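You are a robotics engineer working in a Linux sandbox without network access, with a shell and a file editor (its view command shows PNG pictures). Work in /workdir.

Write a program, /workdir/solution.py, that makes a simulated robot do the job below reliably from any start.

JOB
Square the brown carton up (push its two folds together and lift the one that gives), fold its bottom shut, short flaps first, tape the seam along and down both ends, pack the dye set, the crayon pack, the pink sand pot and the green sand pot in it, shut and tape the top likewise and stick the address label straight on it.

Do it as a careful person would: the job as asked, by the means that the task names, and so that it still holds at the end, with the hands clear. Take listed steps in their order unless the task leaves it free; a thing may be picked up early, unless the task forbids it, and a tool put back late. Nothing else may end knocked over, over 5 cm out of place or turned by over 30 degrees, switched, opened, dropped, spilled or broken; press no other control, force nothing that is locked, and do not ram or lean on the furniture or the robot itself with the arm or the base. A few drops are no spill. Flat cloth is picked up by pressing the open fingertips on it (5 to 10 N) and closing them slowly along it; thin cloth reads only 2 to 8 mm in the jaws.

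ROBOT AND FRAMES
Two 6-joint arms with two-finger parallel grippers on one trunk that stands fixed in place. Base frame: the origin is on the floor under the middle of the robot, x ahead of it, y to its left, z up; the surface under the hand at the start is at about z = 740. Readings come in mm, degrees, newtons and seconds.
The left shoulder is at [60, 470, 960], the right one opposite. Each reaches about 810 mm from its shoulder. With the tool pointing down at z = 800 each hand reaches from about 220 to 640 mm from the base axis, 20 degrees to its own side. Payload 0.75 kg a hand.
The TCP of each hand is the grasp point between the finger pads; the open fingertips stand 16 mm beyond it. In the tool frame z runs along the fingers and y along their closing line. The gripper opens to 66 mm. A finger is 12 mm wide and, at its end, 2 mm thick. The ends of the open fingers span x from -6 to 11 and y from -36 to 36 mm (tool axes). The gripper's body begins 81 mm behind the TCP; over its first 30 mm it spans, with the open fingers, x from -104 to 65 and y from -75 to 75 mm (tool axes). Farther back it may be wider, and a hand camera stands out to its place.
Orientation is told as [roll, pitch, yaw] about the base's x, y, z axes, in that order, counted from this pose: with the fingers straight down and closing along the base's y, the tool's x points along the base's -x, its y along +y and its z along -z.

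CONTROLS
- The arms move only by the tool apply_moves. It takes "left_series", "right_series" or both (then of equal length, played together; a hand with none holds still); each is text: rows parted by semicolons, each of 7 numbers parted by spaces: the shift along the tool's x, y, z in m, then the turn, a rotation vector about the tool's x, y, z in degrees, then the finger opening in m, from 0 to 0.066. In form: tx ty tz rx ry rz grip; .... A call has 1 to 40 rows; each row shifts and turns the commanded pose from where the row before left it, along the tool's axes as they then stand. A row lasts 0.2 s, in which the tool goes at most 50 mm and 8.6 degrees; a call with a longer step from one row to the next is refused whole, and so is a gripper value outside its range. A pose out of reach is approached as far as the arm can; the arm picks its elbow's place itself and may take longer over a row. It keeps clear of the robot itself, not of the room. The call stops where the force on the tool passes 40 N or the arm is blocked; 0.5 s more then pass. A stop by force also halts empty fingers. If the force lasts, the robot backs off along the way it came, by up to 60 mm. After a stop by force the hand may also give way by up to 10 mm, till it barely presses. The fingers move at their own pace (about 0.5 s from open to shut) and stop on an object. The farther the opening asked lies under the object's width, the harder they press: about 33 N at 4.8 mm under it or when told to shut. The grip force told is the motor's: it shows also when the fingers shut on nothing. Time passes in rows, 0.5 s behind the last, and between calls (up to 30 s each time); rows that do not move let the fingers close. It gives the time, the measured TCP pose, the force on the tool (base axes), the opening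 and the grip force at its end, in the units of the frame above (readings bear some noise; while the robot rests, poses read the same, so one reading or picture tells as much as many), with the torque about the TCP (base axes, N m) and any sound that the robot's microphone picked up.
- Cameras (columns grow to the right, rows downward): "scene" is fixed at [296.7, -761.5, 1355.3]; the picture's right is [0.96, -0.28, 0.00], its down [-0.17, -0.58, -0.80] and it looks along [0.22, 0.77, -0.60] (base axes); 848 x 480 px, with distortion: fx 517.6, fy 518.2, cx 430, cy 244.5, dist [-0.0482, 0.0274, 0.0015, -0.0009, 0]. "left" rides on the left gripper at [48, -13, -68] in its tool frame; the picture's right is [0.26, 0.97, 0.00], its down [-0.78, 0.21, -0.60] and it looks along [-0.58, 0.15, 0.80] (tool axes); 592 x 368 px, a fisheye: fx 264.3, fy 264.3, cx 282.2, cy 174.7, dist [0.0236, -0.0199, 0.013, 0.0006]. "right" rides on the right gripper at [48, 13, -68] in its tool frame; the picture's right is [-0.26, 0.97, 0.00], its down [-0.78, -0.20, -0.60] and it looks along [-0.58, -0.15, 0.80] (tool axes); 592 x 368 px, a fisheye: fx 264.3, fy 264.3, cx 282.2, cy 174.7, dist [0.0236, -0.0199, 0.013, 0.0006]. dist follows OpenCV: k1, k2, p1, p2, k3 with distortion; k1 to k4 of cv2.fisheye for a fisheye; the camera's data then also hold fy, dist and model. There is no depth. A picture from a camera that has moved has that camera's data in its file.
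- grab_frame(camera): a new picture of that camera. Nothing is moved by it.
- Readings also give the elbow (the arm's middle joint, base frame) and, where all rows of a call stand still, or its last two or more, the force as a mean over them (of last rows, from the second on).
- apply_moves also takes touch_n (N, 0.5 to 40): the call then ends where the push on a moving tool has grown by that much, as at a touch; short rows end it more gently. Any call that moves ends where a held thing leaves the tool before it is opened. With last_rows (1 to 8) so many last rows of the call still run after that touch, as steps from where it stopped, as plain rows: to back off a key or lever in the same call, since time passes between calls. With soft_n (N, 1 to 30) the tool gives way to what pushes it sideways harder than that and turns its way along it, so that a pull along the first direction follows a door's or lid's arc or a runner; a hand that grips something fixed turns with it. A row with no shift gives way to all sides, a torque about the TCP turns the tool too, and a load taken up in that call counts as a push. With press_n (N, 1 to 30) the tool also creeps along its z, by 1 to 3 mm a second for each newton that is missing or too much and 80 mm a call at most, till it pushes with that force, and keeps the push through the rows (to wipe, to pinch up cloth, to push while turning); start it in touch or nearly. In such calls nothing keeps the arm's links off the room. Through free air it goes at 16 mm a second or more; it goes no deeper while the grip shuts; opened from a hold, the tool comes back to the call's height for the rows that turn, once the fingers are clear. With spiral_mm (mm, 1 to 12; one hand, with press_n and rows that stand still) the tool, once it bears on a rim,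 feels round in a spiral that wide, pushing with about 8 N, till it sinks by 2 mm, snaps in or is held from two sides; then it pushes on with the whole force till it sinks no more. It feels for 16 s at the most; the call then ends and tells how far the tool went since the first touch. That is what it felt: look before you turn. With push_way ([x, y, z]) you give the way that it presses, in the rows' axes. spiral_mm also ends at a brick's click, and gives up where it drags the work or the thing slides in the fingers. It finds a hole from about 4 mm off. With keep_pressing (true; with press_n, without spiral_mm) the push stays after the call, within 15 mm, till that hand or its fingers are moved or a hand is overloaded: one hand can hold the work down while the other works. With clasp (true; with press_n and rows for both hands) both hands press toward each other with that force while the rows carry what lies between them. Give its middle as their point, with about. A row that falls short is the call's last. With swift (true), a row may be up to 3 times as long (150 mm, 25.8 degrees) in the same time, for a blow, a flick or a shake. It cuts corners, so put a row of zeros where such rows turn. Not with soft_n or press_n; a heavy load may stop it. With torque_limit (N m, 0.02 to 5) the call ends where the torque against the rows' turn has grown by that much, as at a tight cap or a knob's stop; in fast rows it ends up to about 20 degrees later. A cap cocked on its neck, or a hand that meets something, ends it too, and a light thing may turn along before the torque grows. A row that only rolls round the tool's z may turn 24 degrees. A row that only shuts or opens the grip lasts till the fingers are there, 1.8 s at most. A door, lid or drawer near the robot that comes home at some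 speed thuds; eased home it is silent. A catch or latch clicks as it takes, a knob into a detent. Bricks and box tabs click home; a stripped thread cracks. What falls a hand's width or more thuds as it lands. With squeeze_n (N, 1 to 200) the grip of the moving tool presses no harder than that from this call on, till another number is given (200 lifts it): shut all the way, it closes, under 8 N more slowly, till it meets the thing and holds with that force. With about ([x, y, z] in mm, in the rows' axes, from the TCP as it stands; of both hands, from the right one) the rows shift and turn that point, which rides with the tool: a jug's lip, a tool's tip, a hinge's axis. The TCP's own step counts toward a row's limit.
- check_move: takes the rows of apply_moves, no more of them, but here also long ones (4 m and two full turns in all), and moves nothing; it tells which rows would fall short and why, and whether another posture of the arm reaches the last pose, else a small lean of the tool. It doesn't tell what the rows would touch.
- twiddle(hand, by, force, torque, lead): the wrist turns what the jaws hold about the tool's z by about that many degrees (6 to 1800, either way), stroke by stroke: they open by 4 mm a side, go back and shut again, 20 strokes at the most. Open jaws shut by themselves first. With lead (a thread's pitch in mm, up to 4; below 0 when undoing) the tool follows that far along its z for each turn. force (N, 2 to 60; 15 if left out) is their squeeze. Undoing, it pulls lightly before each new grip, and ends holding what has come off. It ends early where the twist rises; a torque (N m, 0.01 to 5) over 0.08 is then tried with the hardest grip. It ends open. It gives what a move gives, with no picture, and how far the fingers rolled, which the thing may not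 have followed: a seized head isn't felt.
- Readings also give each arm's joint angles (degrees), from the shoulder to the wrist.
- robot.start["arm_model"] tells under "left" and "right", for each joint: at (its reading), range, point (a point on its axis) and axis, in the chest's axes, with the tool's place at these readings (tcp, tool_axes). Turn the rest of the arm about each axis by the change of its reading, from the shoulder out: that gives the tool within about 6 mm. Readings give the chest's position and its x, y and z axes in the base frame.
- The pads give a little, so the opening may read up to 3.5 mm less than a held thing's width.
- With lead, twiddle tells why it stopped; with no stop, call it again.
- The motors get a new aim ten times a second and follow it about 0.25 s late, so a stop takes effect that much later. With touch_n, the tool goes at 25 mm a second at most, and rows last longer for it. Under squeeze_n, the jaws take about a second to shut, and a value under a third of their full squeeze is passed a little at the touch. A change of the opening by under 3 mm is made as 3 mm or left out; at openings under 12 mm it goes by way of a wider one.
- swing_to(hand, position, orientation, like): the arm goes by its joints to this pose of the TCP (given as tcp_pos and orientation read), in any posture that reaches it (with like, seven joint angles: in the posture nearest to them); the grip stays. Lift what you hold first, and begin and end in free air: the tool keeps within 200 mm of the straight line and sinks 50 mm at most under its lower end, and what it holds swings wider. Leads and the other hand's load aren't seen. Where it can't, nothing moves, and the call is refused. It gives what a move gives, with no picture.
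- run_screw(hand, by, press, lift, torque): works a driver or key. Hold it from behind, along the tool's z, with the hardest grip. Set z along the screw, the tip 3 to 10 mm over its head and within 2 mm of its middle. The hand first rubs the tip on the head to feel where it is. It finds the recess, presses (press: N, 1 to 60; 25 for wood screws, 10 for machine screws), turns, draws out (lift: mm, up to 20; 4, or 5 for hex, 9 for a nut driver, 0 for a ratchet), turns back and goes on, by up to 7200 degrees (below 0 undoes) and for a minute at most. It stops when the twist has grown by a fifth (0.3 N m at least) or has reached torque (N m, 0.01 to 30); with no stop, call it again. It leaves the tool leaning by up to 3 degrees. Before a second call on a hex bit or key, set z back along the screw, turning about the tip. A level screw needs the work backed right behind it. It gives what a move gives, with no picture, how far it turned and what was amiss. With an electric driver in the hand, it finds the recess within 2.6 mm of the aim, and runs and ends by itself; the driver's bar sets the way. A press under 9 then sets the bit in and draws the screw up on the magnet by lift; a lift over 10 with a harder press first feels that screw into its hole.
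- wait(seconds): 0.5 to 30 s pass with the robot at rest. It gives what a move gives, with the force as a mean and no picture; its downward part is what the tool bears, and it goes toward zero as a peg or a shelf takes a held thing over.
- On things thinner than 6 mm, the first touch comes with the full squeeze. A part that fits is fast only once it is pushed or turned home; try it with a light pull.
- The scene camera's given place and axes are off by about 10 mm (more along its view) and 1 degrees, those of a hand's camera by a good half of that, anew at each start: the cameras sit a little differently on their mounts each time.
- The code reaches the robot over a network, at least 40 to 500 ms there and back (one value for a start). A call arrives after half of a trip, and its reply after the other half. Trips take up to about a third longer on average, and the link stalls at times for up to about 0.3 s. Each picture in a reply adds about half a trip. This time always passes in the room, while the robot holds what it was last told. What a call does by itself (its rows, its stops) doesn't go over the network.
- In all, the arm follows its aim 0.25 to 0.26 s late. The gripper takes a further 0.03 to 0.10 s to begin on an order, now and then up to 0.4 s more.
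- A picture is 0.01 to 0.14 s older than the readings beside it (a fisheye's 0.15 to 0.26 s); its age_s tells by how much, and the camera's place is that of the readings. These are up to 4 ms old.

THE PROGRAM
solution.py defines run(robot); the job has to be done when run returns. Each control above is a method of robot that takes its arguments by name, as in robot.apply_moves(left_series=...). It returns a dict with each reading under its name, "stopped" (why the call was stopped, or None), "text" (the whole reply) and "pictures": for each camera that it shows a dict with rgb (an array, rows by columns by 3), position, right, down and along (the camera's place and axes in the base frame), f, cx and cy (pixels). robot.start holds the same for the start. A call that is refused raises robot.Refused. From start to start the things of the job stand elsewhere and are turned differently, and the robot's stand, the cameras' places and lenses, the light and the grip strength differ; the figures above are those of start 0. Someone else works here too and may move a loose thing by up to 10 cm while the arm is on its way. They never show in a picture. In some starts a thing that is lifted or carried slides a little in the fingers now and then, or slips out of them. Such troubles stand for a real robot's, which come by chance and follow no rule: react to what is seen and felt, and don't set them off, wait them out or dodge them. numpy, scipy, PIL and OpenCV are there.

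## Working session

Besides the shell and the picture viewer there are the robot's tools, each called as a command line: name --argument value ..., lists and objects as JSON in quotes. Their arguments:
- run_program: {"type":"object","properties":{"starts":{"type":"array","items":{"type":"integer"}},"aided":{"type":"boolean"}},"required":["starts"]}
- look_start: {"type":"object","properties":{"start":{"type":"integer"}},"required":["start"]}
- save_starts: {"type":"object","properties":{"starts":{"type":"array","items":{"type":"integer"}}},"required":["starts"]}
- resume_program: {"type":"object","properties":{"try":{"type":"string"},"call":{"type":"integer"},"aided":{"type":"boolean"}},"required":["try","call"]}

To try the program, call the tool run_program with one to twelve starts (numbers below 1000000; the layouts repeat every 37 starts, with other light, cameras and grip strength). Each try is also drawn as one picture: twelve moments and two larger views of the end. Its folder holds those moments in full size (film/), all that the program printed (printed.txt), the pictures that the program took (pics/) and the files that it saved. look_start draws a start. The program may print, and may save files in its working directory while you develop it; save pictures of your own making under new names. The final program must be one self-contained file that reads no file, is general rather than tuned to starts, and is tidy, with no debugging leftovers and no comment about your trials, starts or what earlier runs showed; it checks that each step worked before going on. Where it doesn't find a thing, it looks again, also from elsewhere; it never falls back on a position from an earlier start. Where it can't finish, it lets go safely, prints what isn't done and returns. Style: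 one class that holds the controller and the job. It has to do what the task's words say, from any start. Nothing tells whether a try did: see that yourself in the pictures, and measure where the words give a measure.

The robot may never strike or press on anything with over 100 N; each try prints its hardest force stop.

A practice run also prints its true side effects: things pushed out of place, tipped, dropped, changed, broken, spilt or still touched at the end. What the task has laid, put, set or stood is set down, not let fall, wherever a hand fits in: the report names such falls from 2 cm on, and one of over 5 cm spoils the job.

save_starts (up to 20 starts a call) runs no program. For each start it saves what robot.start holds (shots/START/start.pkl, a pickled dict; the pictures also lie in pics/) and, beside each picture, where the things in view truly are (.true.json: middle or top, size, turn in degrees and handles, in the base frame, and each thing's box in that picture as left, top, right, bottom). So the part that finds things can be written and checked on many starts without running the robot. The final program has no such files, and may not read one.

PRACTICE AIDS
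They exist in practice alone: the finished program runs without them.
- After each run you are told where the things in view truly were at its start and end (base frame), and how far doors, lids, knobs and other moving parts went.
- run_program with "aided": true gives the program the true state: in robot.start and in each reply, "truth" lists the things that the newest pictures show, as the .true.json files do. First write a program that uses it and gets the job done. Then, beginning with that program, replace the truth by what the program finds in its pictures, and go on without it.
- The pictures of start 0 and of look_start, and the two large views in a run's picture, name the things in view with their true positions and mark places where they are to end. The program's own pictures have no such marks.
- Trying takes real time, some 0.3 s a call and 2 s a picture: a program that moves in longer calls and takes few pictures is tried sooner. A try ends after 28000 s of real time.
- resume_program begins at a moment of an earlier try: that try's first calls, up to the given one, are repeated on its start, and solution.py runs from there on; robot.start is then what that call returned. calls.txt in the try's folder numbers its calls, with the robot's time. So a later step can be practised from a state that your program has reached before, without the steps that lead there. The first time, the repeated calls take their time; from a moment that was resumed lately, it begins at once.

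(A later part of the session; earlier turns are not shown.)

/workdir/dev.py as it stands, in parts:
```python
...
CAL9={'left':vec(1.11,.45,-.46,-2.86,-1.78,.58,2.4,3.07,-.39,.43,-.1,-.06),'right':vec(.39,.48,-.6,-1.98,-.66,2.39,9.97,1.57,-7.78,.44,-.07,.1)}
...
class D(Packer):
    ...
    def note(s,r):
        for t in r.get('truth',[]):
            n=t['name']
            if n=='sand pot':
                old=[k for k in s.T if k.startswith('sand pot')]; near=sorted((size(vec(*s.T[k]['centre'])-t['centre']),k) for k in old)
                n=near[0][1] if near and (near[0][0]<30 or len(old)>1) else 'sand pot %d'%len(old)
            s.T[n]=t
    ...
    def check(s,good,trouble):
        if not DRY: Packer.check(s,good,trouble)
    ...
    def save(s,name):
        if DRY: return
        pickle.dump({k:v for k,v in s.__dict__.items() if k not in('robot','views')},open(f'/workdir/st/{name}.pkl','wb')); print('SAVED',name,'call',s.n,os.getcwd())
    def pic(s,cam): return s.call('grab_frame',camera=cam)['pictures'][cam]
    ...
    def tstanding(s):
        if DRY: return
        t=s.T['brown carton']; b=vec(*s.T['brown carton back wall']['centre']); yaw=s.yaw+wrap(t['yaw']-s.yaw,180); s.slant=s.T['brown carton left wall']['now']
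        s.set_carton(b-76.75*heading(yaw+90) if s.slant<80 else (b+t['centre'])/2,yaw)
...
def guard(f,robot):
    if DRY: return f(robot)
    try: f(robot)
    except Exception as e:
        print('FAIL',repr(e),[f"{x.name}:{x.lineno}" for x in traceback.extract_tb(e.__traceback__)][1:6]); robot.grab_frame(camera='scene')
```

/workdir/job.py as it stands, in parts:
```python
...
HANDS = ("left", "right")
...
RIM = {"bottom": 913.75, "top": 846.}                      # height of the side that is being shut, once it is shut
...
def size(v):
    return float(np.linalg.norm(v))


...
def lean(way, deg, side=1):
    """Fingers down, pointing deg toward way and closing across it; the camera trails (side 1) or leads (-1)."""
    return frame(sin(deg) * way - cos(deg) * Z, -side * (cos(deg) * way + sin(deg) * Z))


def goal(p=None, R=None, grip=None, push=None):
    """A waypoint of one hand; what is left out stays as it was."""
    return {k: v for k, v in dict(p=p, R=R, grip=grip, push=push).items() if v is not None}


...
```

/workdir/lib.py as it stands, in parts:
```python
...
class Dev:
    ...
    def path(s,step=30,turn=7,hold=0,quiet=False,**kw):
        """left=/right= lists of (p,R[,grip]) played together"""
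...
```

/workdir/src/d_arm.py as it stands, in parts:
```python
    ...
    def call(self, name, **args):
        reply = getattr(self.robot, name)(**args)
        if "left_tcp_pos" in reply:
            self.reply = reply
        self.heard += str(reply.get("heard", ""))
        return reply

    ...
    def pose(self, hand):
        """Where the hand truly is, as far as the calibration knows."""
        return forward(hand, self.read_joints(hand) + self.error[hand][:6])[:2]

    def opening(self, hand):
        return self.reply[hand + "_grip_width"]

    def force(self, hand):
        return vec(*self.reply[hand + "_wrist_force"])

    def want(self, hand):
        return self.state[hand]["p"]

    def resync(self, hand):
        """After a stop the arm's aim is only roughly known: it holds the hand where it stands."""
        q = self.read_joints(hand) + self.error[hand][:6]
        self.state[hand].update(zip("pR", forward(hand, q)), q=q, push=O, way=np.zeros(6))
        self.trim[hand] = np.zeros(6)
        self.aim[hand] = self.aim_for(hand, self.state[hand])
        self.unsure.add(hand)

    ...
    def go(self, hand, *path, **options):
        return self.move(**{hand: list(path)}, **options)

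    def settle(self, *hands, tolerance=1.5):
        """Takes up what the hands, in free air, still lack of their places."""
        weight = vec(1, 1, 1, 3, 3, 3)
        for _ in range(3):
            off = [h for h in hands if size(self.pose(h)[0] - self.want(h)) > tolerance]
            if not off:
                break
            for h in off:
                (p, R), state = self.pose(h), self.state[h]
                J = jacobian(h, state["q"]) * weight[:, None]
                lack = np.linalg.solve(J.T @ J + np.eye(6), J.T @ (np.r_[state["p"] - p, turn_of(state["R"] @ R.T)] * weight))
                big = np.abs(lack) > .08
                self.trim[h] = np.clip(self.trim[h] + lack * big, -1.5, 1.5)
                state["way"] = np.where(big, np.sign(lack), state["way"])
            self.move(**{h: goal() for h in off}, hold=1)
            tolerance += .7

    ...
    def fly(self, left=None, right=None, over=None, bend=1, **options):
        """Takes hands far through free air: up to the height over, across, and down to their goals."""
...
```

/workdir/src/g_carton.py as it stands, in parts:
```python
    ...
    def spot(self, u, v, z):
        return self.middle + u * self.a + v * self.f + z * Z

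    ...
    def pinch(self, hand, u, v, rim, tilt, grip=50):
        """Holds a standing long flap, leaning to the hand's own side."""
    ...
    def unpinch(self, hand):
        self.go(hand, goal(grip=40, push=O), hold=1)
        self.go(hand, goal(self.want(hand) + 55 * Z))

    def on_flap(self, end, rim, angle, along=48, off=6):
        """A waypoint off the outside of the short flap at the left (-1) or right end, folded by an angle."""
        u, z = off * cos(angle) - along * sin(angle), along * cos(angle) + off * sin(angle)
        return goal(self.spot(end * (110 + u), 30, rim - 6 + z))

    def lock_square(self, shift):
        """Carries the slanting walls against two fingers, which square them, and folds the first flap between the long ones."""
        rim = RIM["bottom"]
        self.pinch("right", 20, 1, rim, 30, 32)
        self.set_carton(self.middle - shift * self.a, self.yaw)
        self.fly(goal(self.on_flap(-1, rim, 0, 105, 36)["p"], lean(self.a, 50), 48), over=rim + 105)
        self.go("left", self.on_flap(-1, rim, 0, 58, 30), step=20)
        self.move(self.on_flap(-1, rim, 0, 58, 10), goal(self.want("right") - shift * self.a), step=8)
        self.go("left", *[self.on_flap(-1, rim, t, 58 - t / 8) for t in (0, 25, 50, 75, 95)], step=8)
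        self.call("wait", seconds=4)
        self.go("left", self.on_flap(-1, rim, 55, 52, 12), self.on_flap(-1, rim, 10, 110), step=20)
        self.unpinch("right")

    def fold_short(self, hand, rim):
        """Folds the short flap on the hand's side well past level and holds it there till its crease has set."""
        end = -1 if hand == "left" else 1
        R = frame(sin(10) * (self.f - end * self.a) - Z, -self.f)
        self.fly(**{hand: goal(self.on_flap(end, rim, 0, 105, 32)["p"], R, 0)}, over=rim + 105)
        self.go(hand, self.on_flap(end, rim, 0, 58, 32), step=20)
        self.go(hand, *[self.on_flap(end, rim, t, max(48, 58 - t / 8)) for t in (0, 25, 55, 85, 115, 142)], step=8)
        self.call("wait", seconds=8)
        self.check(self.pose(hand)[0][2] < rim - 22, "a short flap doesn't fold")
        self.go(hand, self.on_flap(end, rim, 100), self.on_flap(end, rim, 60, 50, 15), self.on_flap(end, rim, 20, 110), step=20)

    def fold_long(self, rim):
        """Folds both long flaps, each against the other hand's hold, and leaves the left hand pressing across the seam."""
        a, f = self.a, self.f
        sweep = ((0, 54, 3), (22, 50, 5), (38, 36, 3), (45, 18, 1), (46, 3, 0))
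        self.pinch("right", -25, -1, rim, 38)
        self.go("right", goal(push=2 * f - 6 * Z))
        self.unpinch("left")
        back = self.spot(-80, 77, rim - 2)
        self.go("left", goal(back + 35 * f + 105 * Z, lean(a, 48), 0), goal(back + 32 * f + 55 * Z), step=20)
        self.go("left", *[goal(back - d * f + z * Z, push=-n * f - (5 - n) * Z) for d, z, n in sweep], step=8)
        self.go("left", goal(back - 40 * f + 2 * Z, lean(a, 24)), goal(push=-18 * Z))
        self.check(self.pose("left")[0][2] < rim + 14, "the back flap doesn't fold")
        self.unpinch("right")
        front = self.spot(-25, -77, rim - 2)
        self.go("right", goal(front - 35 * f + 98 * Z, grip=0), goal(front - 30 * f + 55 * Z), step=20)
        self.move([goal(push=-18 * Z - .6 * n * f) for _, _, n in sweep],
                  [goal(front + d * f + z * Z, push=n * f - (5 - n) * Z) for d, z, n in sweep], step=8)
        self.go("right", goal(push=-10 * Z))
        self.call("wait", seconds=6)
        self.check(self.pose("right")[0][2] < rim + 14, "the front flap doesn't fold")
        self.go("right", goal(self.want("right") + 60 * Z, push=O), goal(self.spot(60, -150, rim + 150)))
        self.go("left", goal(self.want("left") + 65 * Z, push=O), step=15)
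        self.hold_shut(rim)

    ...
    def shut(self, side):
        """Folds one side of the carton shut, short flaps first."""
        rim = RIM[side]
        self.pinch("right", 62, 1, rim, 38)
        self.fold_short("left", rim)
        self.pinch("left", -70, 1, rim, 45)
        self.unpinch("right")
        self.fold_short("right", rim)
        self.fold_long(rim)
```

resume_program --try "065_start9" --call 23 --aided true

```text
start 9: the program ran to its end; ended at 183 s after 50 calls; force stops 1, the hardest at 40 N; side effects: party carton front bottom is still touched; party carton back is still touched; party carton back bottom is still touched; picture: runs/066_start9/film.png
truly, at the start (base frame, mm): brown carton middle [437.0, -64.0, 742.0], turned -93.0 degrees; dye set middle [321.0, 134.0, 756.0], turned 102.0 degrees; brown carton inside top [395.0, -62.0, 818.0], turned -93.0 degrees; crayon pack middle [460.0, 193.0, 751.0], turned 107.0 degrees; sand pot middle [335.0, 304.0, 759.0], turned -78.0 degrees; sand pot middle [422.0, 339.0, 759.0], turned -13.0 degrees; address label middle [611.0, 151.0, 815.0], turned -103.0 degrees; brown carton left bottom flap middle [356.0, -25.0, 748.0], turned to 0.0 degrees (shut 90.0, open 0.0); brown carton front bottom flap middle [351.0, -60.0, 742.0], turned to 0.0 degrees (shut 90.0, open 0.0); brown carton left wall middle [439.0, -29.0, 748.0], turned to 2.0 degrees (shut 90.0, open 0.0); brown carton back bottom flap middle [343.0, -209.0, 751.0], turned to 0.0 degrees (shut 90.0, open 0.0); brown carton left top flap middle [521.0, -33.0, 748.0], turned to 0.0 degrees (shut 90.0, open 0.0); brown carton back wall middle [429.0, -214.0, 751.0], turned to 178.0 degrees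 (shut 90.0, open 0.0); brown carton front top flap middle [523.0, -69.0, 742.0], turned to 0.0 degrees (shut 90.0, open 0.0); brown carton right bottom flap middle [345.0, -245.0, 744.0], turned to -0.0 degrees (shut 90.0, open 0.0); brown carton right wall middle [427.0, -249.0, 744.0], turned to 2.0 degrees (shut 90.0, open 0.0)
truly, at the end (base frame, mm): brown carton middle [281.0, -38.0, 864.0], turned -77.0 degrees; dye set middle [310.0, 157.0, 756.0], turned 87.0 degrees; brown carton inside top [357.0, -20.0, 904.0], turned -77.0 degrees; crayon pack middle [460.0, 193.0, 751.0], turned 107.0 degrees; sand pot middle [335.0, 304.0, 759.0], turned -78.0 degrees; sand pot middle [422.0, 339.0, 759.0], turned -13.0 degrees; address label middle [611.0, 151.0, 815.0], turned -103.0 degrees; brown carton front bottom flap middle [284.0, -37.0, 951.0], turned to 0.8 degrees (shut 90.0, open 0.0); brown carton left bottom flap middle [339.0, 51.0, 920.0], turned to 68.8 degrees (shut 90.0, open 0.0); brown carton left wall middle [331.0, 85.0, 862.0], turned to 87.5 degrees (shut 90.0, open 0.0); brown carton back bottom flap middle [435.0, -8.0, 946.0], turned to -0.8 degrees (shut 90.0, open 0.0); brown carton back wall middle [432.0, -9.0, 860.0], turned to 92.5 degrees (shut 90.0, open 0.0); brown carton right bottom flap middle [377.0, -95.0, 913.0], turned to 80.1 degrees (shut 90.0, open 0.0); brown carton left top flap middle [329.0, 84.0, 780.0], turned to 1.4 degrees (shut 90.0, open 0.0); brown carton back top flap middle [418.0, -12.0, 776.0], turned to 18.4 degrees (shut 90.0, open 0.0); brown carton right wall middle [382.0, -132.0, 862.0], turned to 87.5 degrees (shut 90.0, open 0.0)
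truly, parts that move: brown carton left bottom flap turns from 90 (shut) to 0 (open) degrees: 0 at the start, 0 to 115.6 on the way, 68.8 at the end; brown carton front bottom flap turns from 90 (shut) to 0 (open) degrees: 0 at the start, -1.5 to 2.8 on the way, 0.8 at the end; brown carton left wall turns from 90 (shut) to 0 (open) degrees: 2 at the start, 2 to 103.9 on the way, 87.5 at the end; brown carton back bottom flap turns from 90 (shut) to 0 (open) degrees: 0 at the start, -8.7 to 14 on the way, -0.8 at the end; brown carton left top flap turns from 90 (shut) to 0 (open) degrees: 0 at the start, -1.3 to 1.6 on the way, 1.4 at the end; brown carton back wall turns from 90 (shut) to 0 (open) degrees: 178 at the start, 76.1 to 178 on the way, 92.5 at the end; brown carton front top flap turns from 90 (shut) to 0 (open) degrees: 0 at the start, 0 to 1.6 on the way, 0.4 at the end; brown carton right bottom flap turns from 90 (shut) to 0 (open) degrees: -0 at the start, -0 to 133.9 on the way, 80.1 at the end
```

```bash
cd /workdir; bash lg
```

```text
[23|65] pinch:440 r 482,-137,1020 e -1,-2,1 g40 F3 
[24|67] pinch:440 r 481,-149,1021 e 1,0,3 g32 F5 
[25|68] pinch:441 r 481,-150,958 e 1,-0,-1 g32 F2 
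[26|70] pinch:442 r 481,-149,958 e 1,1,-1 g3 F2  | 412,-86,864 y-76 t90 lw38
[27|71] lock_square:459 l 444,95,1021 e -1,-1,3 g66 F4  | 411,-86,864 y-76 t90 lw38
[28|73] lock_square:459 l 365,116,1010 e -1,-1,-3 g48 F3 
[29|74] lock_square:460 l 367,110,966 e -0,-1,-0 g48 F2 
[30|78] lock_square:461 l 377,95,967 e 4,3,1 g48 F7 r 454,-37,958 e 3,-4,-0 g3 F11  | 369,-16,864 y-74 t90 lbf6 lw71
[31|81] lock_square:462 l 394,36,922 e 8,-1,12 g47 F11  | 378,-46,864 y-75 t90 lbf80 lw87
[32|86] lock_square:463  | 378,-45,864 y-75 t90 lbf84 lw87
[33|88] lock_square:464 l 378,68,1019 e -0,-1,2 g48 F3  | 367,-31,864 y-75 t90 lbf55 lw86
[34|90] unpinch:446 r 451,-33,957 e -1,0,-1 g39 F1  | 368,-31,864 y-75 t90 lbf55 lw86
[35|91] unpinch:447 r 452,-32,1012 e 0,1,-1 g39 F9 
SAVED locked call 35 /workdir/runs/066_start9
[36|92] pinch:440 r 452,-32,1017 e 0,1,-2 g39 F12 
[37|94] pinch:440 r 459,-72,1018 e 1,-1,-1 g49 F11 
[38|95] pinch:441 r 458,-73,958 e 1,-2,-1 g49 F2 
[39|97] pinch:442 r 458,-73,957 e 0,-2,-2 g2 F3  | 362,-32,864 y-75 t90 lbf55 lw86
[40|98] fold_short:471 l 379,69,1022 e 0,0,3 g48 F4 
[41|102] fold_short:471 l 359,113,1012 e -1,-1,-1 g0 F3  | 363,-32,864 y-75 t90 lbf54 lw86
[42|103] fold_short:472 l 359,113,966 e -0,-1,-0 g0 F3 
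[43|109] fold_short:473 l 378,41,891 e 1,-9,17 g0 F13  | 360,-29,864 y-76 t90 lbf114 lw87
[44|118] fold_short:474  | 360,-28,864 y-76 t90 lbf116 lw87
[45|120] fold_short:476 l 375,50,1016 e -1,-2,3 g0 F5  | 360,-30,864 y-75 t90 lbf81 lw87
[46|121] pinch:440 l 376,51,1021 e -1,-2,2 g0 F3 
[47|126] pinch:440 l 422,56,1021 e -1,-1,2 g50 F7  | 359,-30,864 y-75 t90 lbf81 lw87
[48|127] pinch:441 l 424,56,959 e 1,-1,0 g50 F2 
[49|128] pinch:442 l 423,55,956 e 0,-1,-2 g3 F4  | 360,-30,864 y-75 t90 lbf81 lw87
[50|130] unpinch:446 r 454,-68,957 e -3,3,-2 g39 F2 
[51|132] unpinch:447 r 458,-71,1016 e 0,0,3 g39 F3 
[52|133] fold_short:471 r 457,-71,1020 e -0,0,1 g39 F3 
[53|137] fold_short:471 r 434,-161,1013 e 0,-0,0 g0 F7 
[54|138] fold_short:472 r 434,-160,966 e 1,0,0 g0 F2  | 360,-30,864 y-75 t90 lbf80 lw87
[55|144] fold_short:473 r 416,-94,876 e -0,3,2 g0 F6  | 361,-30,864 y-75 t90 lbf69 lw87 rbf132
[56|152] fold_short:474  | 361,-30,864 y-75 t90 lbf69 lw87 rbf134
[57|155] fold_short:476 r 416,-97,1013 e -1,1,0 g0 F3  | 361,-30,864 y-75 t90 lbf69 lw87 rbf111
[58|156] pinch:440 r 417,-98,1019 e -0,1,-0 g0 F4 
[59|160] pinch:440 r 286,-26,1019 e -1,0,1 g50 F6 
[60|161] pinch:441 r 286,-27,958 e -1,-1,-1 g50 F2 
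[61|163] pinch:442 r 286,-28,956 e -2,-1,-3 g2 F3  | 361,-30,864 y-75 t90 lbf69 lw87 rbf108
[62|164] fold_long:483 r 286,-27,956 e -1,-0,-3 g2 F10 
[63|166] unpinch:446 l 424,56,956 e 1,-1,-3 g39 F2  | 362,-29,864 y-75 t90 lbf69 lw87 rbf108
[64|167] unpinch:447 l 423,55,1017 e -0,-2,3 g39 F3 
[65|168] fold_long:486 l 452,74,966 e -0,-1,-1 g0 F3 
[66|172] fold_long:487 l 417,83,923 e 40,28,8 g0 F19  | 357,-26,864 y-72 t90 bbf14 lbf69 lw87 rbf88
[67|175] fold_long:488 l 419,89,909 e 37,33,-5 g0 F21  | 360,-33,864 y-76 t90 lbf69 lw87 rbf88
[68|177] unpinch:446 r 284,-28,951 e -4,-1,-7 g40 F3  | 342,-46,864 y-76 t90 btf-6 lbf69 lw87 rbf88
[69|178] unpinch:447 r 285,-25,1015 e -3,2,1 g40 F3  | 307,-62,883 y-77 t110 lbf69 lw87 rbf86
[70|180] fold_long:492 r 245,-29,978 e -13,5,11 g3 F17  | 316,-54,862 y-78 t92 btf18 lbf69 lw88 rbf80
[71|183] fold_long:493 l 423,100,892 e 41,44,-22 g0 F3 r 282,0,978 e -49,15,63 g3 F4 stopped in row 11 (right hand): the force on the tool passed its limit | 356,-24,862 y-77 t92 btf18 lbf69 lw88 rbf80
FAIL RuntimeError('an arm was stopped: stopped in row 11 (right hand): the force on the tool passed its limit at 40 N (the readings are from after the stop); the commanded pose is now the measured one') ['job:6', 'shut:518', 'fold_long:493', 'move:321']
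```

View /workdir/runs/066_start9/film.png

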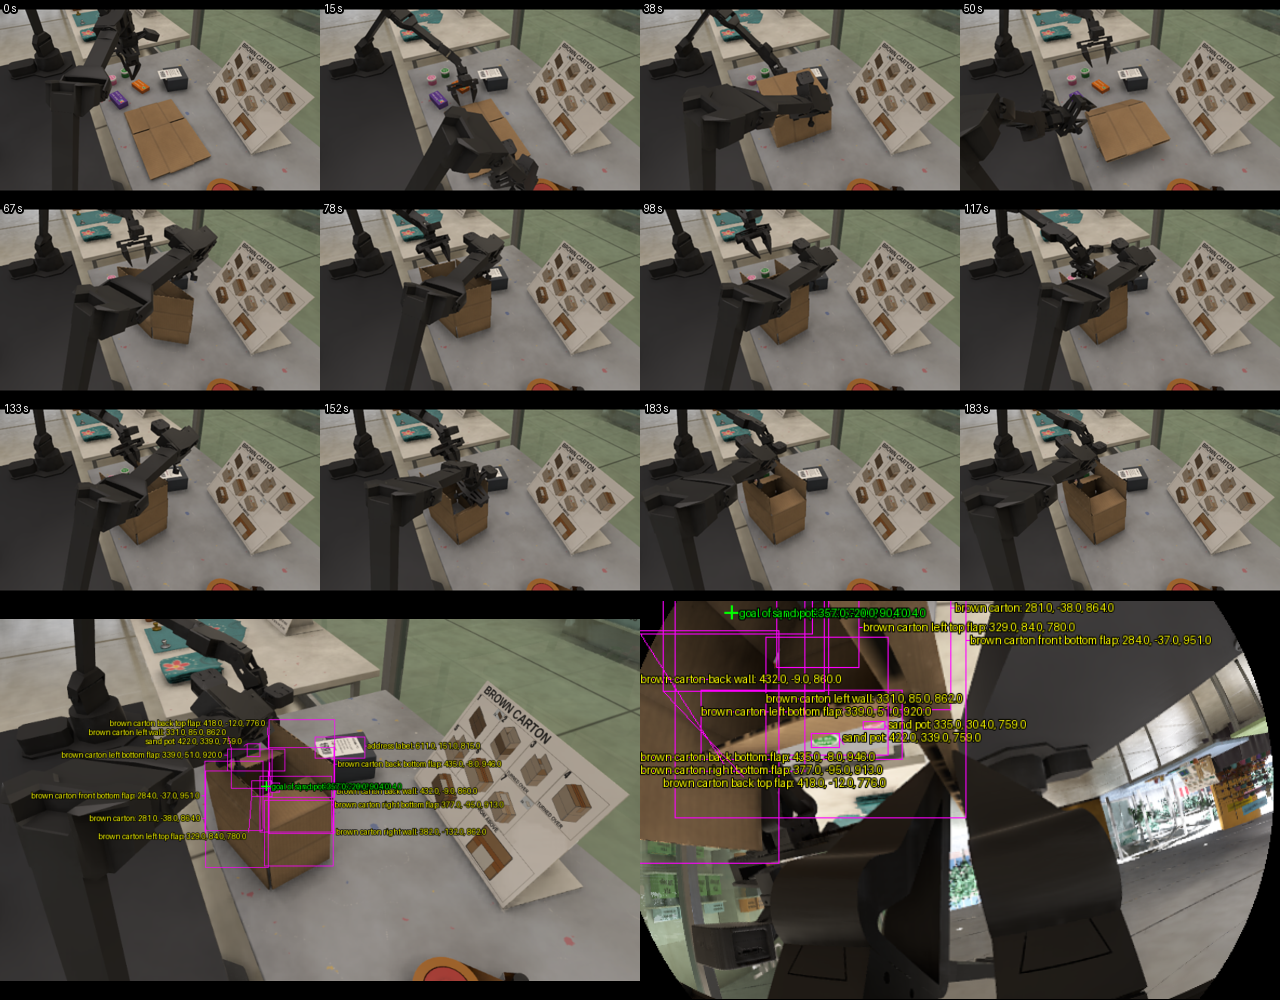

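```bash
cd /workdir; ls runs/066_start9/film; cat crop.py; cat v; python3 -c "
from PIL import Image
a=Image.open('runs/066_start9/film/07_117s.png');print(a.size)
a.crop((200,60,500,330)).resize((900,810),Image.LANCZOS).point(lambda v:min(255,int(255*(v/255)**.55))).save('/tmp/a.png')"
```

```text
00_0s.png
01_15s.png
02_38s.png
03_50s.png
04_67s.png
05_78s.png
06_98s.png
07_117s.png
08_133s.png
09_152s.png
10_183s.png
11_183s.png
import sys
from PIL import Image,ImageDraw
# crop.py out x0,y0,x1,y1 scale cols files...
b=[int(v) for v in sys.argv[2].split(',')]; k=float(sys.argv[3]); c=int(sys.argv[4]); fs=sys.argv[5:]
w,h=int((b[2]-b[0])*k),int((b[3]-b[1])*k); W=Image.new('RGB',(w*c,h*((len(fs)+c-1)//c)))
for i,f in enumerate(fs):
    m=Image.open(f).convert('RGB').crop(b).resize((w,h),Image.LANCZOS); ImageDraw.Draw(m).text((3,3),f.split('/')[-1],fill='yellow'); W.paste(m,(i%c*w,i//c*h))
W.save(sys.argv[1])
(640, 400)cat: v: Is a directory
```

View /tmp/a.png

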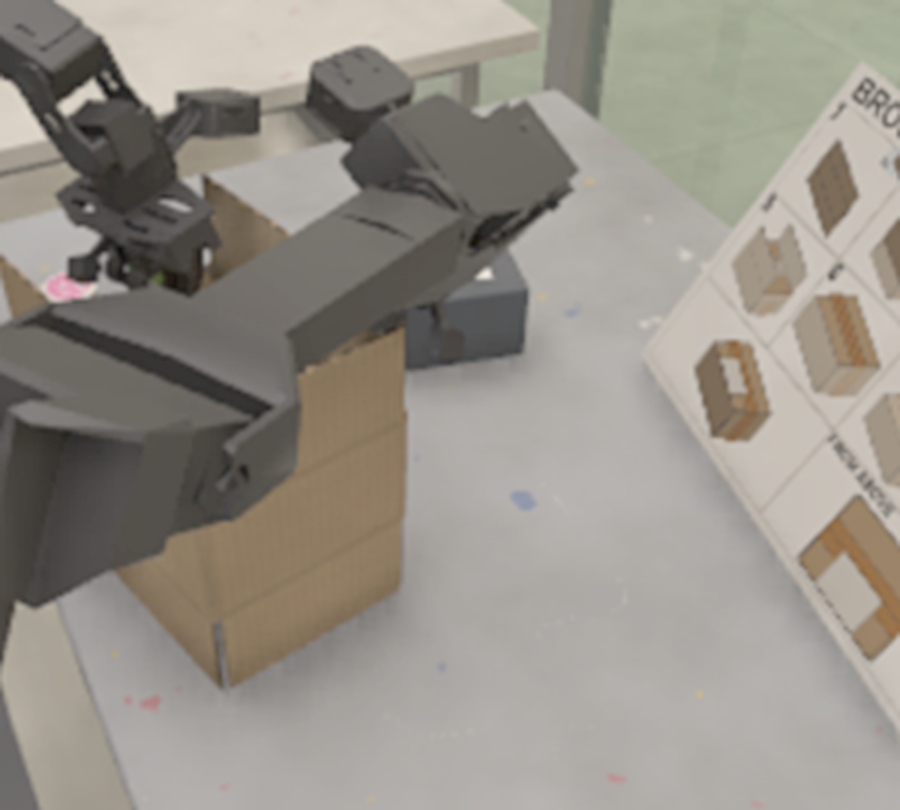

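```bash
cd /workdir; python3 - <<'E'
p='src/g_carton.py'; s=open(p).read()
s=s.replace('''self.on_flap(-1, rim, 10, 110), step=20)
        self.unpinch("right")
''','''self.on_flap(-1, rim, 10, 110), step=20)
''')
s=s.replace('''        self.call("wait", seconds=8)
        self.check(self.pose(hand)[0][2] < rim - 22, "a short flap doesn't fold")
        self.go(hand, self.on_flap(end, rim, 100),''','''        for push in (4, 8):
            if self.pose(hand)[0][2] > rim - 36:
                self.go(hand, goal(push=-push * Z), hold=1)
        self.call("wait", seconds=8)
        self.check(self.pose(hand)[0][2] < rim - 28, "a short flap doesn't fold")
        self.go(hand, {**self.on_flap(end, rim, 100), "push": O},''')
a=s.index("        self.pinch(\"right\", 62, 1, rim, 38)")
s=s[:a]+'''        self.pinch("left", -70, 1, rim, 45)
        if self.opening("right") < 8:
            self.unpinch("right")
        self.fold_short("right", rim)
        self.pinch("right", 62, 1, rim, 38)
        self.unpinch("left")
        self.fold_short("left", rim)
        self.unpinch("right")
        self.fold_long(rim)
'''
s=s.replace('''        self.unpinch("left")
        back = self.spot(-80, 77, rim - 2)
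        self.go("left", goal(back + 35 * f + 105 * Z, lean(a, 48), 0), goal(back + 32 * f + 55 * Z), step=20)
''','''        back = self.spot(-80, 77, rim - 2)
        self.fly(goal(back + 35 * f + 105 * Z, lean(a, 48), 0), over=rim + 105)
        self.go("left", goal(back + 32 * f + 55 * Z), step=20)
''')
s=s.replace('''        self.go("left", goal(back - 40 * f + 2 * Z, lean(a, 24)), goal(push=-18 * Z))
        self.check(self.pose("left")[0][2] < rim + 14, "the back flap doesn't fold")
''','''        self.check(self.lack("left") < 20, "the back flap doesn't fold")
        self.go("left", goal(back - 40 * f + 2 * Z, lean(a, 24)), goal(push=-18 * Z))
''')
s=s.replace('''self.check(self.pose("right")[0][2] < rim + 14, "the front flap doesn't fold")''','''self.check(self.lack("right") < 20, "the front flap doesn't fold")''')
s=s.replace('self.pinch("right", -25, -1','self.pinch("right", -15, -1').replace('front = self.spot(-25, -77','front = self.spot(-15, -77')
open(p,'w').write(s)
p='src/d_arm.py'; s=open(p).read()
s=s.replace('''    def resync(''','''    def lack(self, hand):
        return size(self.pose(hand)[0] - self.want(hand))

    def resync(''').replace('if size(self.pose(h)[0] - self.want(h)) > tolerance','if self.lack(h) > tolerance')
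open(p,'w').write(s)
E
cat > solution.py <<'E'
import sys; sys.path.insert(0,'/workdir')
from dev import *
def job(robot):
    s=D(robot,'locked')
    s.shut("bottom"); s.pic('scene'); s.save('shut')
def run(robot): guard(job,robot)
E
python3 dry.py locked; grep -n "^36 \|^35 " runs/066_start9/calls.txt
```

```text
   fold_long:498 15 HANDS NEAR 0 HANDS NEAR 10 [ 48  21  90  14  49 -35] [ 46  23  93  43  51 -83]
   fold_long:500 1 HANDS NEAR 0 [ 46  23  93  43  51 -83]
   fold_long:503 7 HANDS NEAR 0 [ 45 -11 107  35  67 -69]
35:35 89.7 s apply_moves
36:36 91.1 s apply_movesdry ok, time 112.6
```

resume_program --try "066_start9" --call 36 --aided true

```text
start 9: the program ran to its end; ended at 178 s after 37 calls; force stops 0; side effects: party carton front bottom is still touched; party carton back bottom is still touched; picture: runs/067_start9/film.png
truly, at the start (base frame, mm): brown carton middle [437.0, -64.0, 742.0], turned -93.0 degrees; dye set middle [321.0, 134.0, 756.0], turned 102.0 degrees; brown carton inside top [395.0, -62.0, 818.0], turned -93.0 degrees; crayon pack middle [460.0, 193.0, 751.0], turned 107.0 degrees; sand pot middle [335.0, 304.0, 759.0], turned -78.0 degrees; sand pot middle [422.0, 339.0, 759.0], turned -13.0 degrees; address label middle [611.0, 151.0, 815.0], turned -103.0 degrees; brown carton left bottom flap middle [356.0, -25.0, 748.0], turned to 0.0 degrees (shut 90.0, open 0.0); brown carton front bottom flap middle [351.0, -60.0, 742.0], turned to 0.0 degrees (shut 90.0, open 0.0); brown carton left wall middle [439.0, -29.0, 748.0], turned to 2.0 degrees (shut 90.0, open 0.0); brown carton back bottom flap middle [343.0, -209.0, 751.0], turned to 0.0 degrees (shut 90.0, open 0.0); brown carton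 left top flap middle [521.0, -33.0, 748.0], turned to 0.0 degrees (shut 90.0, open 0.0); brown carton back wall middle [429.0, -214.0, 751.0], turned to 178.0 degrees (shut 90.0, open 0.0); brown carton front top flap middle [523.0, -69.0, 742.0], turned to 0.0 degrees (shut 90.0, open 0.0); brown carton right bottom flap middle [345.0, -245.0, 744.0], turned to -0.0 degrees (shut 90.0, open 0.0); brown carton right wall middle [427.0, -249.0, 744.0], turned to 2.0 degrees (shut 90.0, open 0.0)
truly, at the end (base frame, mm): brown carton middle [281.0, -51.0, 864.0], turned -75.0 degrees; dye set middle [310.0, 157.0, 756.0], turned 87.0 degrees; brown carton inside top [355.0, -31.0, 906.0], turned -75.0 degrees; crayon pack middle [460.0, 193.0, 751.0], turned 107.0 degrees; address label middle [611.0, 151.0, 815.0], turned -103.0 degrees; brown carton front bottom flap middle [284.0, -50.0, 950.0], turned to 4.4 degrees (shut 90.0, open 0.0); brown carton left bottom flap middle [336.0, 40.0, 912.0], turned to 83.8 degrees (shut 90.0, open 0.0); brown carton back bottom flap middle [414.0, -15.0, 947.0], turned to 25.4 degrees (shut 90.0, open 0.0); brown carton left wall middle [327.0, 77.0, 864.0], turned to 90.1 degrees (shut 90.0, open 0.0); brown carton right bottom flap middle [374.0, -103.0, 913.0], turned to 83.0 degrees (shut 90.0, open 0.0); brown carton back wall middle [430.0, -11.0, 864.0], turned to 89.9 degrees (shut 90.0, open 0.0); brown carton right wall middle [384.0, -139.0, 864.0], turned to 90.1 degrees (shut 90.0, open 0.0); brown carton left top flap middle [327.0, 77.0, 781.0], turned to -0.1 degrees (shut 90.0, open 0.0); brown carton front top flap middle [285.0, -50.0, 778.0], turned to 5.8 degrees (shut 90.0, open 0.0); brown carton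 back top flap middle [431.0, -11.0, 778.0], turned to -1.3 degrees (shut 90.0, open 0.0); brown carton right top flap middle [384.0, -138.0, 781.0], turned to 1.0 degrees (shut 90.0, open 0.0)
truly, parts that move: brown carton left bottom flap turns from 90 (shut) to 0 (open) degrees: 0 at the start, 0 to 138.6 on the way, 83.8 at the end; brown carton front bottom flap turns from 90 (shut) to 0 (open) degrees: 0 at the start, -2.1 to 4.4 on the way, 4.4 at the end; brown carton left wall turns from 90 (shut) to 0 (open) degrees: 2 at the start, 2 to 90.1 on the way, 90.1 at the end; brown carton back bottom flap turns from 90 (shut) to 0 (open) degrees: 0 at the start, -1.9 to 25.4 on the way, 25.4 at the end; brown carton left top flap turns from 90 (shut) to 0 (open) degrees: 0 at the start, -1.3 to 0 on the way, -0.1 at the end; brown carton back wall turns from 90 (shut) to 0 (open) degrees: 178 at the start, 89.9 to 178 on the way, 89.9 at the end; brown carton front top flap turns from 90 (shut) to 0 (open) degrees: 0 at the start, 0 to 5.8 on the way, 5.8 at the end; brown carton right bottom flap turns from 90 (shut) to 0 (open) degrees: -0 at the start, -0 to 135 on the way, 83 at the end
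```

```bash
cd /workdir; bash lg
```

```text
[36|92] pinch:443 l 378,69,1021 e 0,0,2 g48 F4 
[37|94] pinch:443 l 424,56,1018 e 1,-0,-1 g51 F7 
[38|95] pinch:444 l 423,56,958 e -0,-0,-1 g51 F3 
[39|97] pinch:445 l 423,57,957 e -0,0,-1 g2 F4  | 364,-32,864 y-74 t90 lbf55 lw86
[40|98] fold_short:473 r 452,-32,1018 e 0,1,-1 g39 F12 
[41|102] fold_short:473 r 433,-160,1013 e -1,0,0 g0 F9  | 364,-32,864 y-74 t90 lbf54 lw86
[42|103] fold_short:474 r 434,-161,965 e 0,-1,-0 g0 F2 
[43|108] fold_short:475 r 415,-92,878 e -1,4,5 g0 F6  | 365,-32,864 y-74 t90 lbf47 lw87 rbf127
[44|109] fold_short:478 r 414,-93,871 e -3,3,-2 g0 F4  | 365,-32,864 y-74 t90 lbf47 lw87 rbf133
[45|118] fold_short:479  | 364,-32,864 y-74 t90 lbf47 lw87 rbf135
[46|121] fold_short:481 r 417,-99,1014 e -0,-0,1 g0 F3  | 364,-32,864 y-74 t90 lbf47 lw86 rbf132
[47|122] pinch:443 r 417,-98,1020 e 0,0,1 g0 F3 
[48|126] pinch:443 r 456,-71,1018 e -1,0,-0 g50 F8  | 364,-32,864 y-74 t90 lbf47 lw87 rbf132
[49|127] pinch:444 r 458,-70,957 e 0,1,-2 g50 F3 
[50|128] pinch:445 r 458,-71,955 e 1,0,-4 g2 F2  | 363,-34,864 y-75 t90 lbf47 lw87 rbf119
[51|130] unpinch:449 l 424,57,958 e 1,1,-1 g40 F2 
[52|131] unpinch:450 l 424,57,1015 e 1,0,1 g40 F4 
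[53|132] fold_short:473 l 424,57,1019 e 1,1,0 g40 F4 
[54|136] fold_short:473 l 359,112,1011 e -1,-1,-2 g0 F3 
[55|137] fold_short:474 l 359,112,965 e -1,-2,-1 g0 F2 
[56|143] fold_short:475 l 376,46,880 e -0,-4,7 g0 F8  | 362,-33,864 y-75 t90 lbf130 lw87 rbf81
[57|144] fold_short:478 l 376,48,879 e -1,-2,5 g0 F8  | 362,-33,864 y-75 t90 lbf134 lw87 rbf81
[58|145] fold_short:478 l 375,50,877 e -1,-0,3 g0 F6  | 362,-32,864 y-75 t90 lbf137 lw87 rbf81
[59|154] fold_short:479  | 362,-32,864 y-75 t90 lbf139 lw87 rbf81
[60|156] fold_short:481 l 376,51,1014 e -1,-1,1 g0 F3  | 362,-32,864 y-75 t90 lbf99 lw87 rbf81
[61|158] unpinch:449 r 457,-70,954 e -0,1,-4 g39 F2 
[62|159] unpinch:450 r 458,-71,1015 e 0,0,1 g39 F3 
[63|160] pinch:443 r 458,-70,1023 e 1,1,4 g39 F2 
[64|162] pinch:443 r 289,-36,1018 e -1,-0,-1 g49 F8 
[65|164] pinch:444 r 289,-35,957 e -1,1,-1 g49 F2 
[66|165] pinch:445 r 289,-36,956 e -1,1,-3 g2 F4  | 363,-32,864 y-75 t90 lbf99 lw87 rbf81
[67|166] fold_long:488 r 290,-35,956 e 0,1,-2 g2 F8  | 364,-32,864 y-75 t90 lbf99 lw87 rbf81
[68|167] fold_long:490 l 375,51,1023 e -1,-1,4 g0 F4 
[69|172] fold_long:490 l 455,74,1019 e -0,-1,3 g0 F4 
[70|173] fold_long:491 l 453,74,967 e 1,-1,1 g0 F3 
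[71|177] fold_long:492 l 414,71,941 e 37,16,26 g0 F25  | 356,-31,864 y-75 t90 bbf25 fbf4 ftf6 lbf84 lw90 rbf83
FAIL RuntimeError("the back flap doesn't fold") ['job:5', 'shut:526', 'fold_long:493', 'check:46', 'check:530']
```

```bash
cd /workdir; tail -3 runs/067_start9/calls.txt; cat > solution.py <<'E'
import sys; sys.path.insert(0,'/workdir')
from dev import *
def job(robot):
    s=D(robot); s.error=CAL9; [s.resync(h) for h in HANDS]
    s.yaw=-75; s.tstanding()
    def rep(): print(s.reply['time_s'],[(k[13:20],t['now']) for k,t in s.T.items() if 'bottom flap' in k],s.force('left'))
    rep()
    for t in (2,4,8): s.call('wait',seconds=t); rep()
    R=s.pose('left')[1]
    def rows(*ds): s.call('apply_moves',left_series=';'.join('%f %f %f 0 0 0 0'%tuple(R.T@d/1000) for d in ds)); rep()
    s.verbose=0
    for k in range(3): rows(*[8*s.a,8*s.a,-8*s.a,-8*s.a]*3)
    for k in range(2): rows(*[12*s.f,12*s.f,-12*s.f,-12*s.f]*3)
def run(robot): guard(job,robot)
E
```

```text
71 173.0 s apply_moves
72 177.1 s apply_moves
73 177.3 s grab_frame
```

resume_program --try "067_start9" --call 72 --aided true

```text
start 9: the program ran to its end; ended at 209 s after 8 calls; force stops 0; side effects: party carton back is still touched; party carton front bottom is still touched; party carton back bottom is still touched; picture: runs/068_start9/film.png
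truly, at the start (base frame, mm): brown carton middle [437.0, -64.0, 742.0], turned -93.0 degrees; dye set middle [321.0, 134.0, 756.0], turned 102.0 degrees; brown carton inside top [395.0, -62.0, 818.0], turned -93.0 degrees; crayon pack middle [460.0, 193.0, 751.0], turned 107.0 degrees; sand pot middle [335.0, 304.0, 759.0], turned -78.0 degrees; sand pot middle [422.0, 339.0, 759.0], turned -13.0 degrees; address label middle [611.0, 151.0, 815.0], turned -103.0 degrees; brown carton left bottom flap middle [356.0, -25.0, 748.0], turned to 0.0 degrees (shut 90.0, open 0.0); brown carton front bottom flap middle [351.0, -60.0, 742.0], turned to 0.0 degrees (shut 90.0, open 0.0); brown carton left wall middle [439.0, -29.0, 748.0], turned to 2.0 degrees (shut 90.0, open 0.0); brown carton back bottom flap middle [343.0, -209.0, 751.0], turned to 0.0 degrees (shut 90.0, open 0.0); brown carton left top flap middle [521.0, -33.0, 748.0], turned to 0.0 degrees (shut 90.0, open 0.0); brown carton back wall middle [429.0, -214.0, 751.0], turned to 178.0 degrees (shut 90.0, open 0.0); brown carton front top flap middle [523.0, -69.0, 742.0], turned to 0.0 degrees (shut 90.0, open 0.0); brown carton right bottom flap middle [345.0, -245.0, 744.0], turned to -0.0 degrees (shut 90.0, open 0.0); brown carton right wall middle [427.0, -249.0, 744.0], turned to 2.0 degrees (shut 90.0, open 0.0)
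truly, at the end (base frame, mm): brown carton middle [279.0, -48.0, 861.0], turned -66.0 degrees; brown carton inside top [348.0, -17.0, 905.0], turned -66.0 degrees; address label middle [611.0, 151.0, 815.0], turned -103.0 degrees; brown carton front bottom flap middle [279.0, -48.0, 948.0], turned to 3.0 degrees (shut 90.0, open 0.0); brown carton back bottom flap middle [399.0, 1.0, 943.0], turned to 35.8 degrees (shut 90.0, open 0.0); brown carton left bottom flap middle [319.0, 48.0, 911.0], turned to 83.6 degrees (shut 90.0, open 0.0); brown carton back wall middle [421.0, 11.0, 864.0], turned to 91.4 degrees (shut 90.0, open 0.0); brown carton left wall middle [305.0, 84.0, 863.0], turned to 88.6 degrees (shut 90.0, open 0.0); brown carton right bottom flap middle [380.0, -86.0, 909.0], turned to 87.2 degrees (shut 90.0, open 0.0); brown carton back top flap middle [423.0, 12.0, 778.0], turned to -1.3 degrees (shut 90.0, open 0.0); brown carton left top flap middle [306.0, 84.0, 780.0], turned to -0.1 degrees (shut 90.0, open 0.0); brown carton right wall middle [395.0, -121.0, 863.0], turned to 88.6 degrees (shut 90.0, open 0.0); brown carton front top flap middle [290.0, -43.0, 777.0], turned to 15.6 degrees (shut 90.0, open 0.0); brown carton right top flap middle [396.0, -120.0, 780.0], turned to 1.0 degrees (shut 90.0, open 0.0); label feeder middle [637.0, 145.0, 777.0], turned -103.0 degrees
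truly, parts that move: brown carton left bottom flap turns from 90 (shut) to 0 (open) degrees: 0 at the start, 0 to 138.6 on the way, 83.6 at the end; brown carton front bottom flap turns from 90 (shut) to 0 (open) degrees: 0 at the start, -2.1 to 5.1 on the way, 3 at the end; brown carton left wall turns from 90 (shut) to 0 (open) degrees: 2 at the start, 2 to 90.1 on the way, 88.6 at the end; brown carton back bottom flap turns from 90 (shut) to 0 (open) degrees: 0 at the start, -0.6 to 46.5 on the way, 35.8 at the end; brown carton left top flap turns from 90 (shut) to 0 (open) degrees: 0 at the start, -0.1 to 0 on the way, -0.1 at the end; brown carton back wall turns from 90 (shut) to 0 (open) degrees: 178 at the start, 89.9 to 178 on the way, 91.4 at the end; brown carton front top flap turns from 90 (shut) to 0 (open) degrees: 0 at the start, 0 to 16.2 on the way, 15.6 at the end; brown carton right bottom flap turns from 90 (shut) to 0 (open) degrees: -0 at the start, -0 to 135 on the way, 87.2 at the end
```

```bash
cd /workdir; bash lg
```

```text
177.1 [('front b', 4.3), ('left bo', 83.7), ('back bo', 25.0), ('right b', 82.8)] [ 8.6  5.8 22.4]
[1|180] job:8  | 355,-31,864 y-75 t90 bbf28 fbf4 ftf6 lbf84 lw90 rbf84
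179.8 [('front b', 4.4), ('left bo', 84.2), ('back bo', 28.0), ('right b', 83.8)] [ 7.9  4.3 20.7]
[2|185] job:8  | 356,-31,864 y-75 t90 bbf46 ftf6 lbf86 lw89 rbf87
184.6 [('front b', 3.5), ('left bo', 86.2), ('back bo', 46.5), ('right b', 87.1)] [ 5.6  3.6 18.6]
[3|193] job:8 
193.4 [('front b', 3.5), ('left bo', 86.1), ('back bo', 46.5), ('right b', 87.2)] [ 5.9  3.7 18.5]
196.7 [('front b', 5.1), ('left bo', 84.7), ('back bo', 38.3), ('right b', 88.3)] [13.6 -1.9 10.9]
199.8 [('front b', 4.4), ('left bo', 83.4), ('back bo', 37.9), ('right b', 88.0)] [13.3 -3.1  8.6]
203.0 [('front b', 4.4), ('left bo', 83.4), ('back bo', 37.0), ('right b', 87.7)] [13.  -2.   9.1]
206.2 [('front b', 3.2), ('left bo', 83.5), ('back bo', 36.0), ('right b', 87.4)] [13.6 -2.3 10.8]
209.3 [('front b', 2.9), ('left bo', 83.6), ('back bo', 35.8), ('right b', 87.2)] [13.3 -1.6 10.2]
```

```bash
cd /workdir; python3 - <<'E'
p='src/g_carton.py'; s=open(p).read()
old=s[s.index('        self.go("left", *[goal(back - d * f'):s.index('        self.check(self.lack("left") < 20')]
s=s.replace(old,'''        self.go("left", goal(back + 54 * Z, push=-3 * f), step=8)
        for d, z in ((26, 52), (38, 44)):
            self.go("left", goal(back - d * f + z * Z, push=-4 * f), step=6)
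            self.check(self.wait_for(lambda: (back - self.pose("left")[0]) @ f > d - 7, 25), "the short flaps jam the back flap")
        self.go("left", *[goal(back - d * f + z * Z, push=-n * f - (5 - n) * Z) for d, z, n in sweep[2:]], step=8)
''')
open(p,'w').write(s)
p='src/d_arm.py'; s=open(p).read()
s=s.replace('''    def settle(''','''    def wait_for(self, done, seconds):
        for _ in range(int(seconds / 1.5)):
            if done():
                break
            self.call("wait", seconds=1.2)
        return done()

    def settle(''')
open(p,'w').write(s)
E
cat > solution.py <<'E'
import sys; sys.path.insert(0,'/workdir')
from dev import *
def job(robot):
    s=D(robot,'locked'); s.reply=robot.start; s.note(robot.start); s.n=62; [s.resync(h) for h in HANDS]; s.state['left']['grip']=0
    s.fold_long(RIM['bottom']); s.pic('scene'); s.save('shut')
def run(robot): guard(job,robot)
E
python3 dry.py locked
```

```text
   fold_long:509 15 HANDS NEAR 0 HANDS NEAR 10 [ 48  21  90  14  49 -35] [ 46  23  93  43  51 -83]
   fold_long:511 1 HANDS NEAR 0 [ 46  23  93  43  51 -83]
   fold_long:514 7 HANDS NEAR 0 [ 45 -11 107  35  67 -69]dry ok, time 50.80000000000001
```

resume_program --try "067_start9" --call 63 --aided true

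```text
start 9: the program ran to its end; ended at 211 s after 29 calls; force stops 0; side effects: party carton front bottom is still touched; party carton back bottom is still touched; picture: runs/069_start9/film.png
truly, at the start (base frame, mm): brown carton middle [437.0, -64.0, 742.0], turned -93.0 degrees; dye set middle [321.0, 134.0, 756.0], turned 102.0 degrees; brown carton inside top [395.0, -62.0, 818.0], turned -93.0 degrees; crayon pack middle [460.0, 193.0, 751.0], turned 107.0 degrees; sand pot middle [335.0, 304.0, 759.0], turned -78.0 degrees; sand pot middle [422.0, 339.0, 759.0], turned -13.0 degrees; address label middle [611.0, 151.0, 815.0], turned -103.0 degrees; brown carton left bottom flap middle [356.0, -25.0, 748.0], turned to 0.0 degrees (shut 90.0, open 0.0); brown carton front bottom flap middle [351.0, -60.0, 742.0], turned to 0.0 degrees (shut 90.0, open 0.0); brown carton left wall middle [439.0, -29.0, 748.0], turned to 2.0 degrees (shut 90.0, open 0.0); brown carton back bottom flap middle [343.0, -209.0, 751.0], turned to 0.0 degrees (shut 90.0, open 0.0); brown carton left top flap middle [521.0, -33.0, 748.0], turned to 0.0 degrees (shut 90.0, open 0.0); brown carton back wall middle [429.0, -214.0, 751.0], turned to 178.0 degrees (shut 90.0, open 0.0); brown carton front top flap middle [523.0, -69.0, 742.0], turned to 0.0 degrees (shut 90.0, open 0.0); brown carton right bottom flap middle [345.0, -245.0, 744.0], turned to -0.0 degrees (shut 90.0, open 0.0); brown carton right wall middle [427.0, -249.0, 744.0], turned to 2.0 degrees (shut 90.0, open 0.0)
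truly, at the end (base frame, mm): brown carton middle [284.0, -50.0, 864.0], turned -74.0 degrees; brown carton inside top [356.0, -30.0, 909.0], turned -74.0 degrees; address label middle [611.0, 151.0, 815.0], turned -103.0 degrees; brown carton front bottom flap middle [284.0, -50.0, 950.0], turned to 4.4 degrees (shut 90.0, open 0.0); brown carton left bottom flap middle [336.0, 40.0, 915.0], turned to 83.3 degrees (shut 90.0, open 0.0); brown carton back bottom flap middle [417.0, -15.0, 953.0], turned to 19.1 degrees (shut 90.0, open 0.0); brown carton right bottom flap middle [377.0, -102.0, 915.0], turned to 84.0 degrees (shut 90.0, open 0.0); brown carton left wall middle [328.0, 77.0, 866.0], turned to 89.0 degrees (shut 90.0, open 0.0); brown carton back wall middle [432.0, -11.0, 869.0], turned to 91.0 degrees (shut 90.0, open 0.0); brown carton right wall middle [388.0, -138.0, 867.0], turned to 89.0 degrees (shut 90.0, open 0.0); brown carton front top flap middle [288.0, -49.0, 778.0], turned to 1.7 degrees (shut 90.0, open 0.0); brown carton left top flap middle [331.0, 78.0, 784.0], turned to -0.1 degrees (shut 90.0, open 0.0); brown carton back top flap middle [435.0, -10.0, 783.0], turned to 0.4 degrees (shut 90.0, open 0.0); brown carton right top flap middle [390.0, -137.0, 784.0], turned to 1.0 degrees (shut 90.0, open 0.0); label feeder middle [637.0, 145.0, 777.0], turned -103.0 degrees
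truly, parts that move: brown carton left bottom flap turns from 90 (shut) to 0 (open) degrees: 0 at the start, 0 to 138.6 on the way, 83.3 at the end; brown carton front bottom flap turns from 90 (shut) to 0 (open) degrees: 0 at the start, -2.1 to 4.4 on the way, 4.4 at the end; brown carton left wall turns from 90 (shut) to 0 (open) degrees: 2 at the start, 2 to 89.4 on the way, 89 at the end; brown carton back bottom flap turns from 90 (shut) to 0 (open) degrees: 0 at the start, -0.6 to 19.1 on the way, 19.1 at the end; brown carton left top flap turns from 90 (shut) to 0 (open) degrees: 0 at the start, -0.1 to 0 on the way, -0.1 at the end; brown carton back wall turns from 90 (shut) to 0 (open) degrees: 178 at the start, 90.6 to 178 on the way, 91 at the end; brown carton front top flap turns from 90 (shut) to 0 (open) degrees: 0 at the start, 0 to 1.9 on the way, 1.7 at the end; brown carton right bottom flap turns from 90 (shut) to 0 (open) degrees: -0 at the start, -0 to 135 on the way, 84 at the end
```

```bash
cd /workdir; bash lg
```

```text
[63|160] pinch:450 r 459,-70,1023 e 1,0,4 g39 F4  | 362,-32,864 y-75 t90 lbf99 lw87 rbf81
[65|163] pinch:450 r 289,-37,1019 e -0,-0,0 g49 F8 
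[66|165] pinch:451 r 289,-36,959 e -1,0,0 g49 F3 
[67|166] pinch:452 r 289,-36,957 e -0,0,-2 g2 F4  | 363,-32,864 y-75 t90 lbf99 lw87 rbf81
[68|168] fold_long:495 r 290,-36,958 e -0,1,-1 g2 F10 
[69|169] fold_long:497 l 376,51,1023 e 0,-1,4 g0 F3 
[71|174] fold_long:497 l 456,75,1020 e 1,-0,3 g0 F2 
[72|175] fold_long:498 l 453,75,967 e 1,0,0 g0 F3  | 363,-32,864 y-75 t90 lbf98 lw87 rbf81
[73|177] fold_long:499 l 425,70,969 e 4,4,4 g0 F9  | 362,-31,864 y-75 t90 bbf7 lbf83 lw88 rbf81
[74|179] fold_long:501 l 411,70,970 e 15,11,6 g0 F11  | 360,-30,866 y-75 t89 bbf16 fbf4 lbf83 lw89 rbf82
[75|181] wait_for:335  | 359,-30,866 y-75 t89 bbf17 fbf4 lbf83 lw89 rbf82
[76|183] wait_for:335 
[77|185] wait_for:335 
[78|187] wait_for:335 
[79|189] wait_for:335  | 358,-30,866 y-75 t89 bbf18 fbf4 lbf83 lw89 rbf82
[80|191] wait_for:335  | 358,-30,866 y-75 t88 bbf18 fbf4 lbf83 lw89 rbf83
[81|193] wait_for:335 
[82|195] wait_for:335 
[83|197] wait_for:335 
[84|199] wait_for:335 
[85|201] wait_for:335  | 358,-30,866 y-74 t88 bbf19 fbf4 lbf83 lw89 rbf83
[86|203] wait_for:335  | 358,-30,866 y-74 t88 bbf19 fbf4 lbf83 lw89 rbf84
[87|205] wait_for:335 
[88|207] wait_for:335 
[89|209] wait_for:335 
[90|211] wait_for:335 
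FAIL RuntimeError('the short flaps jam the back flap') ['job:5', 'fold_long:502', 'check:46', 'check:541']
```

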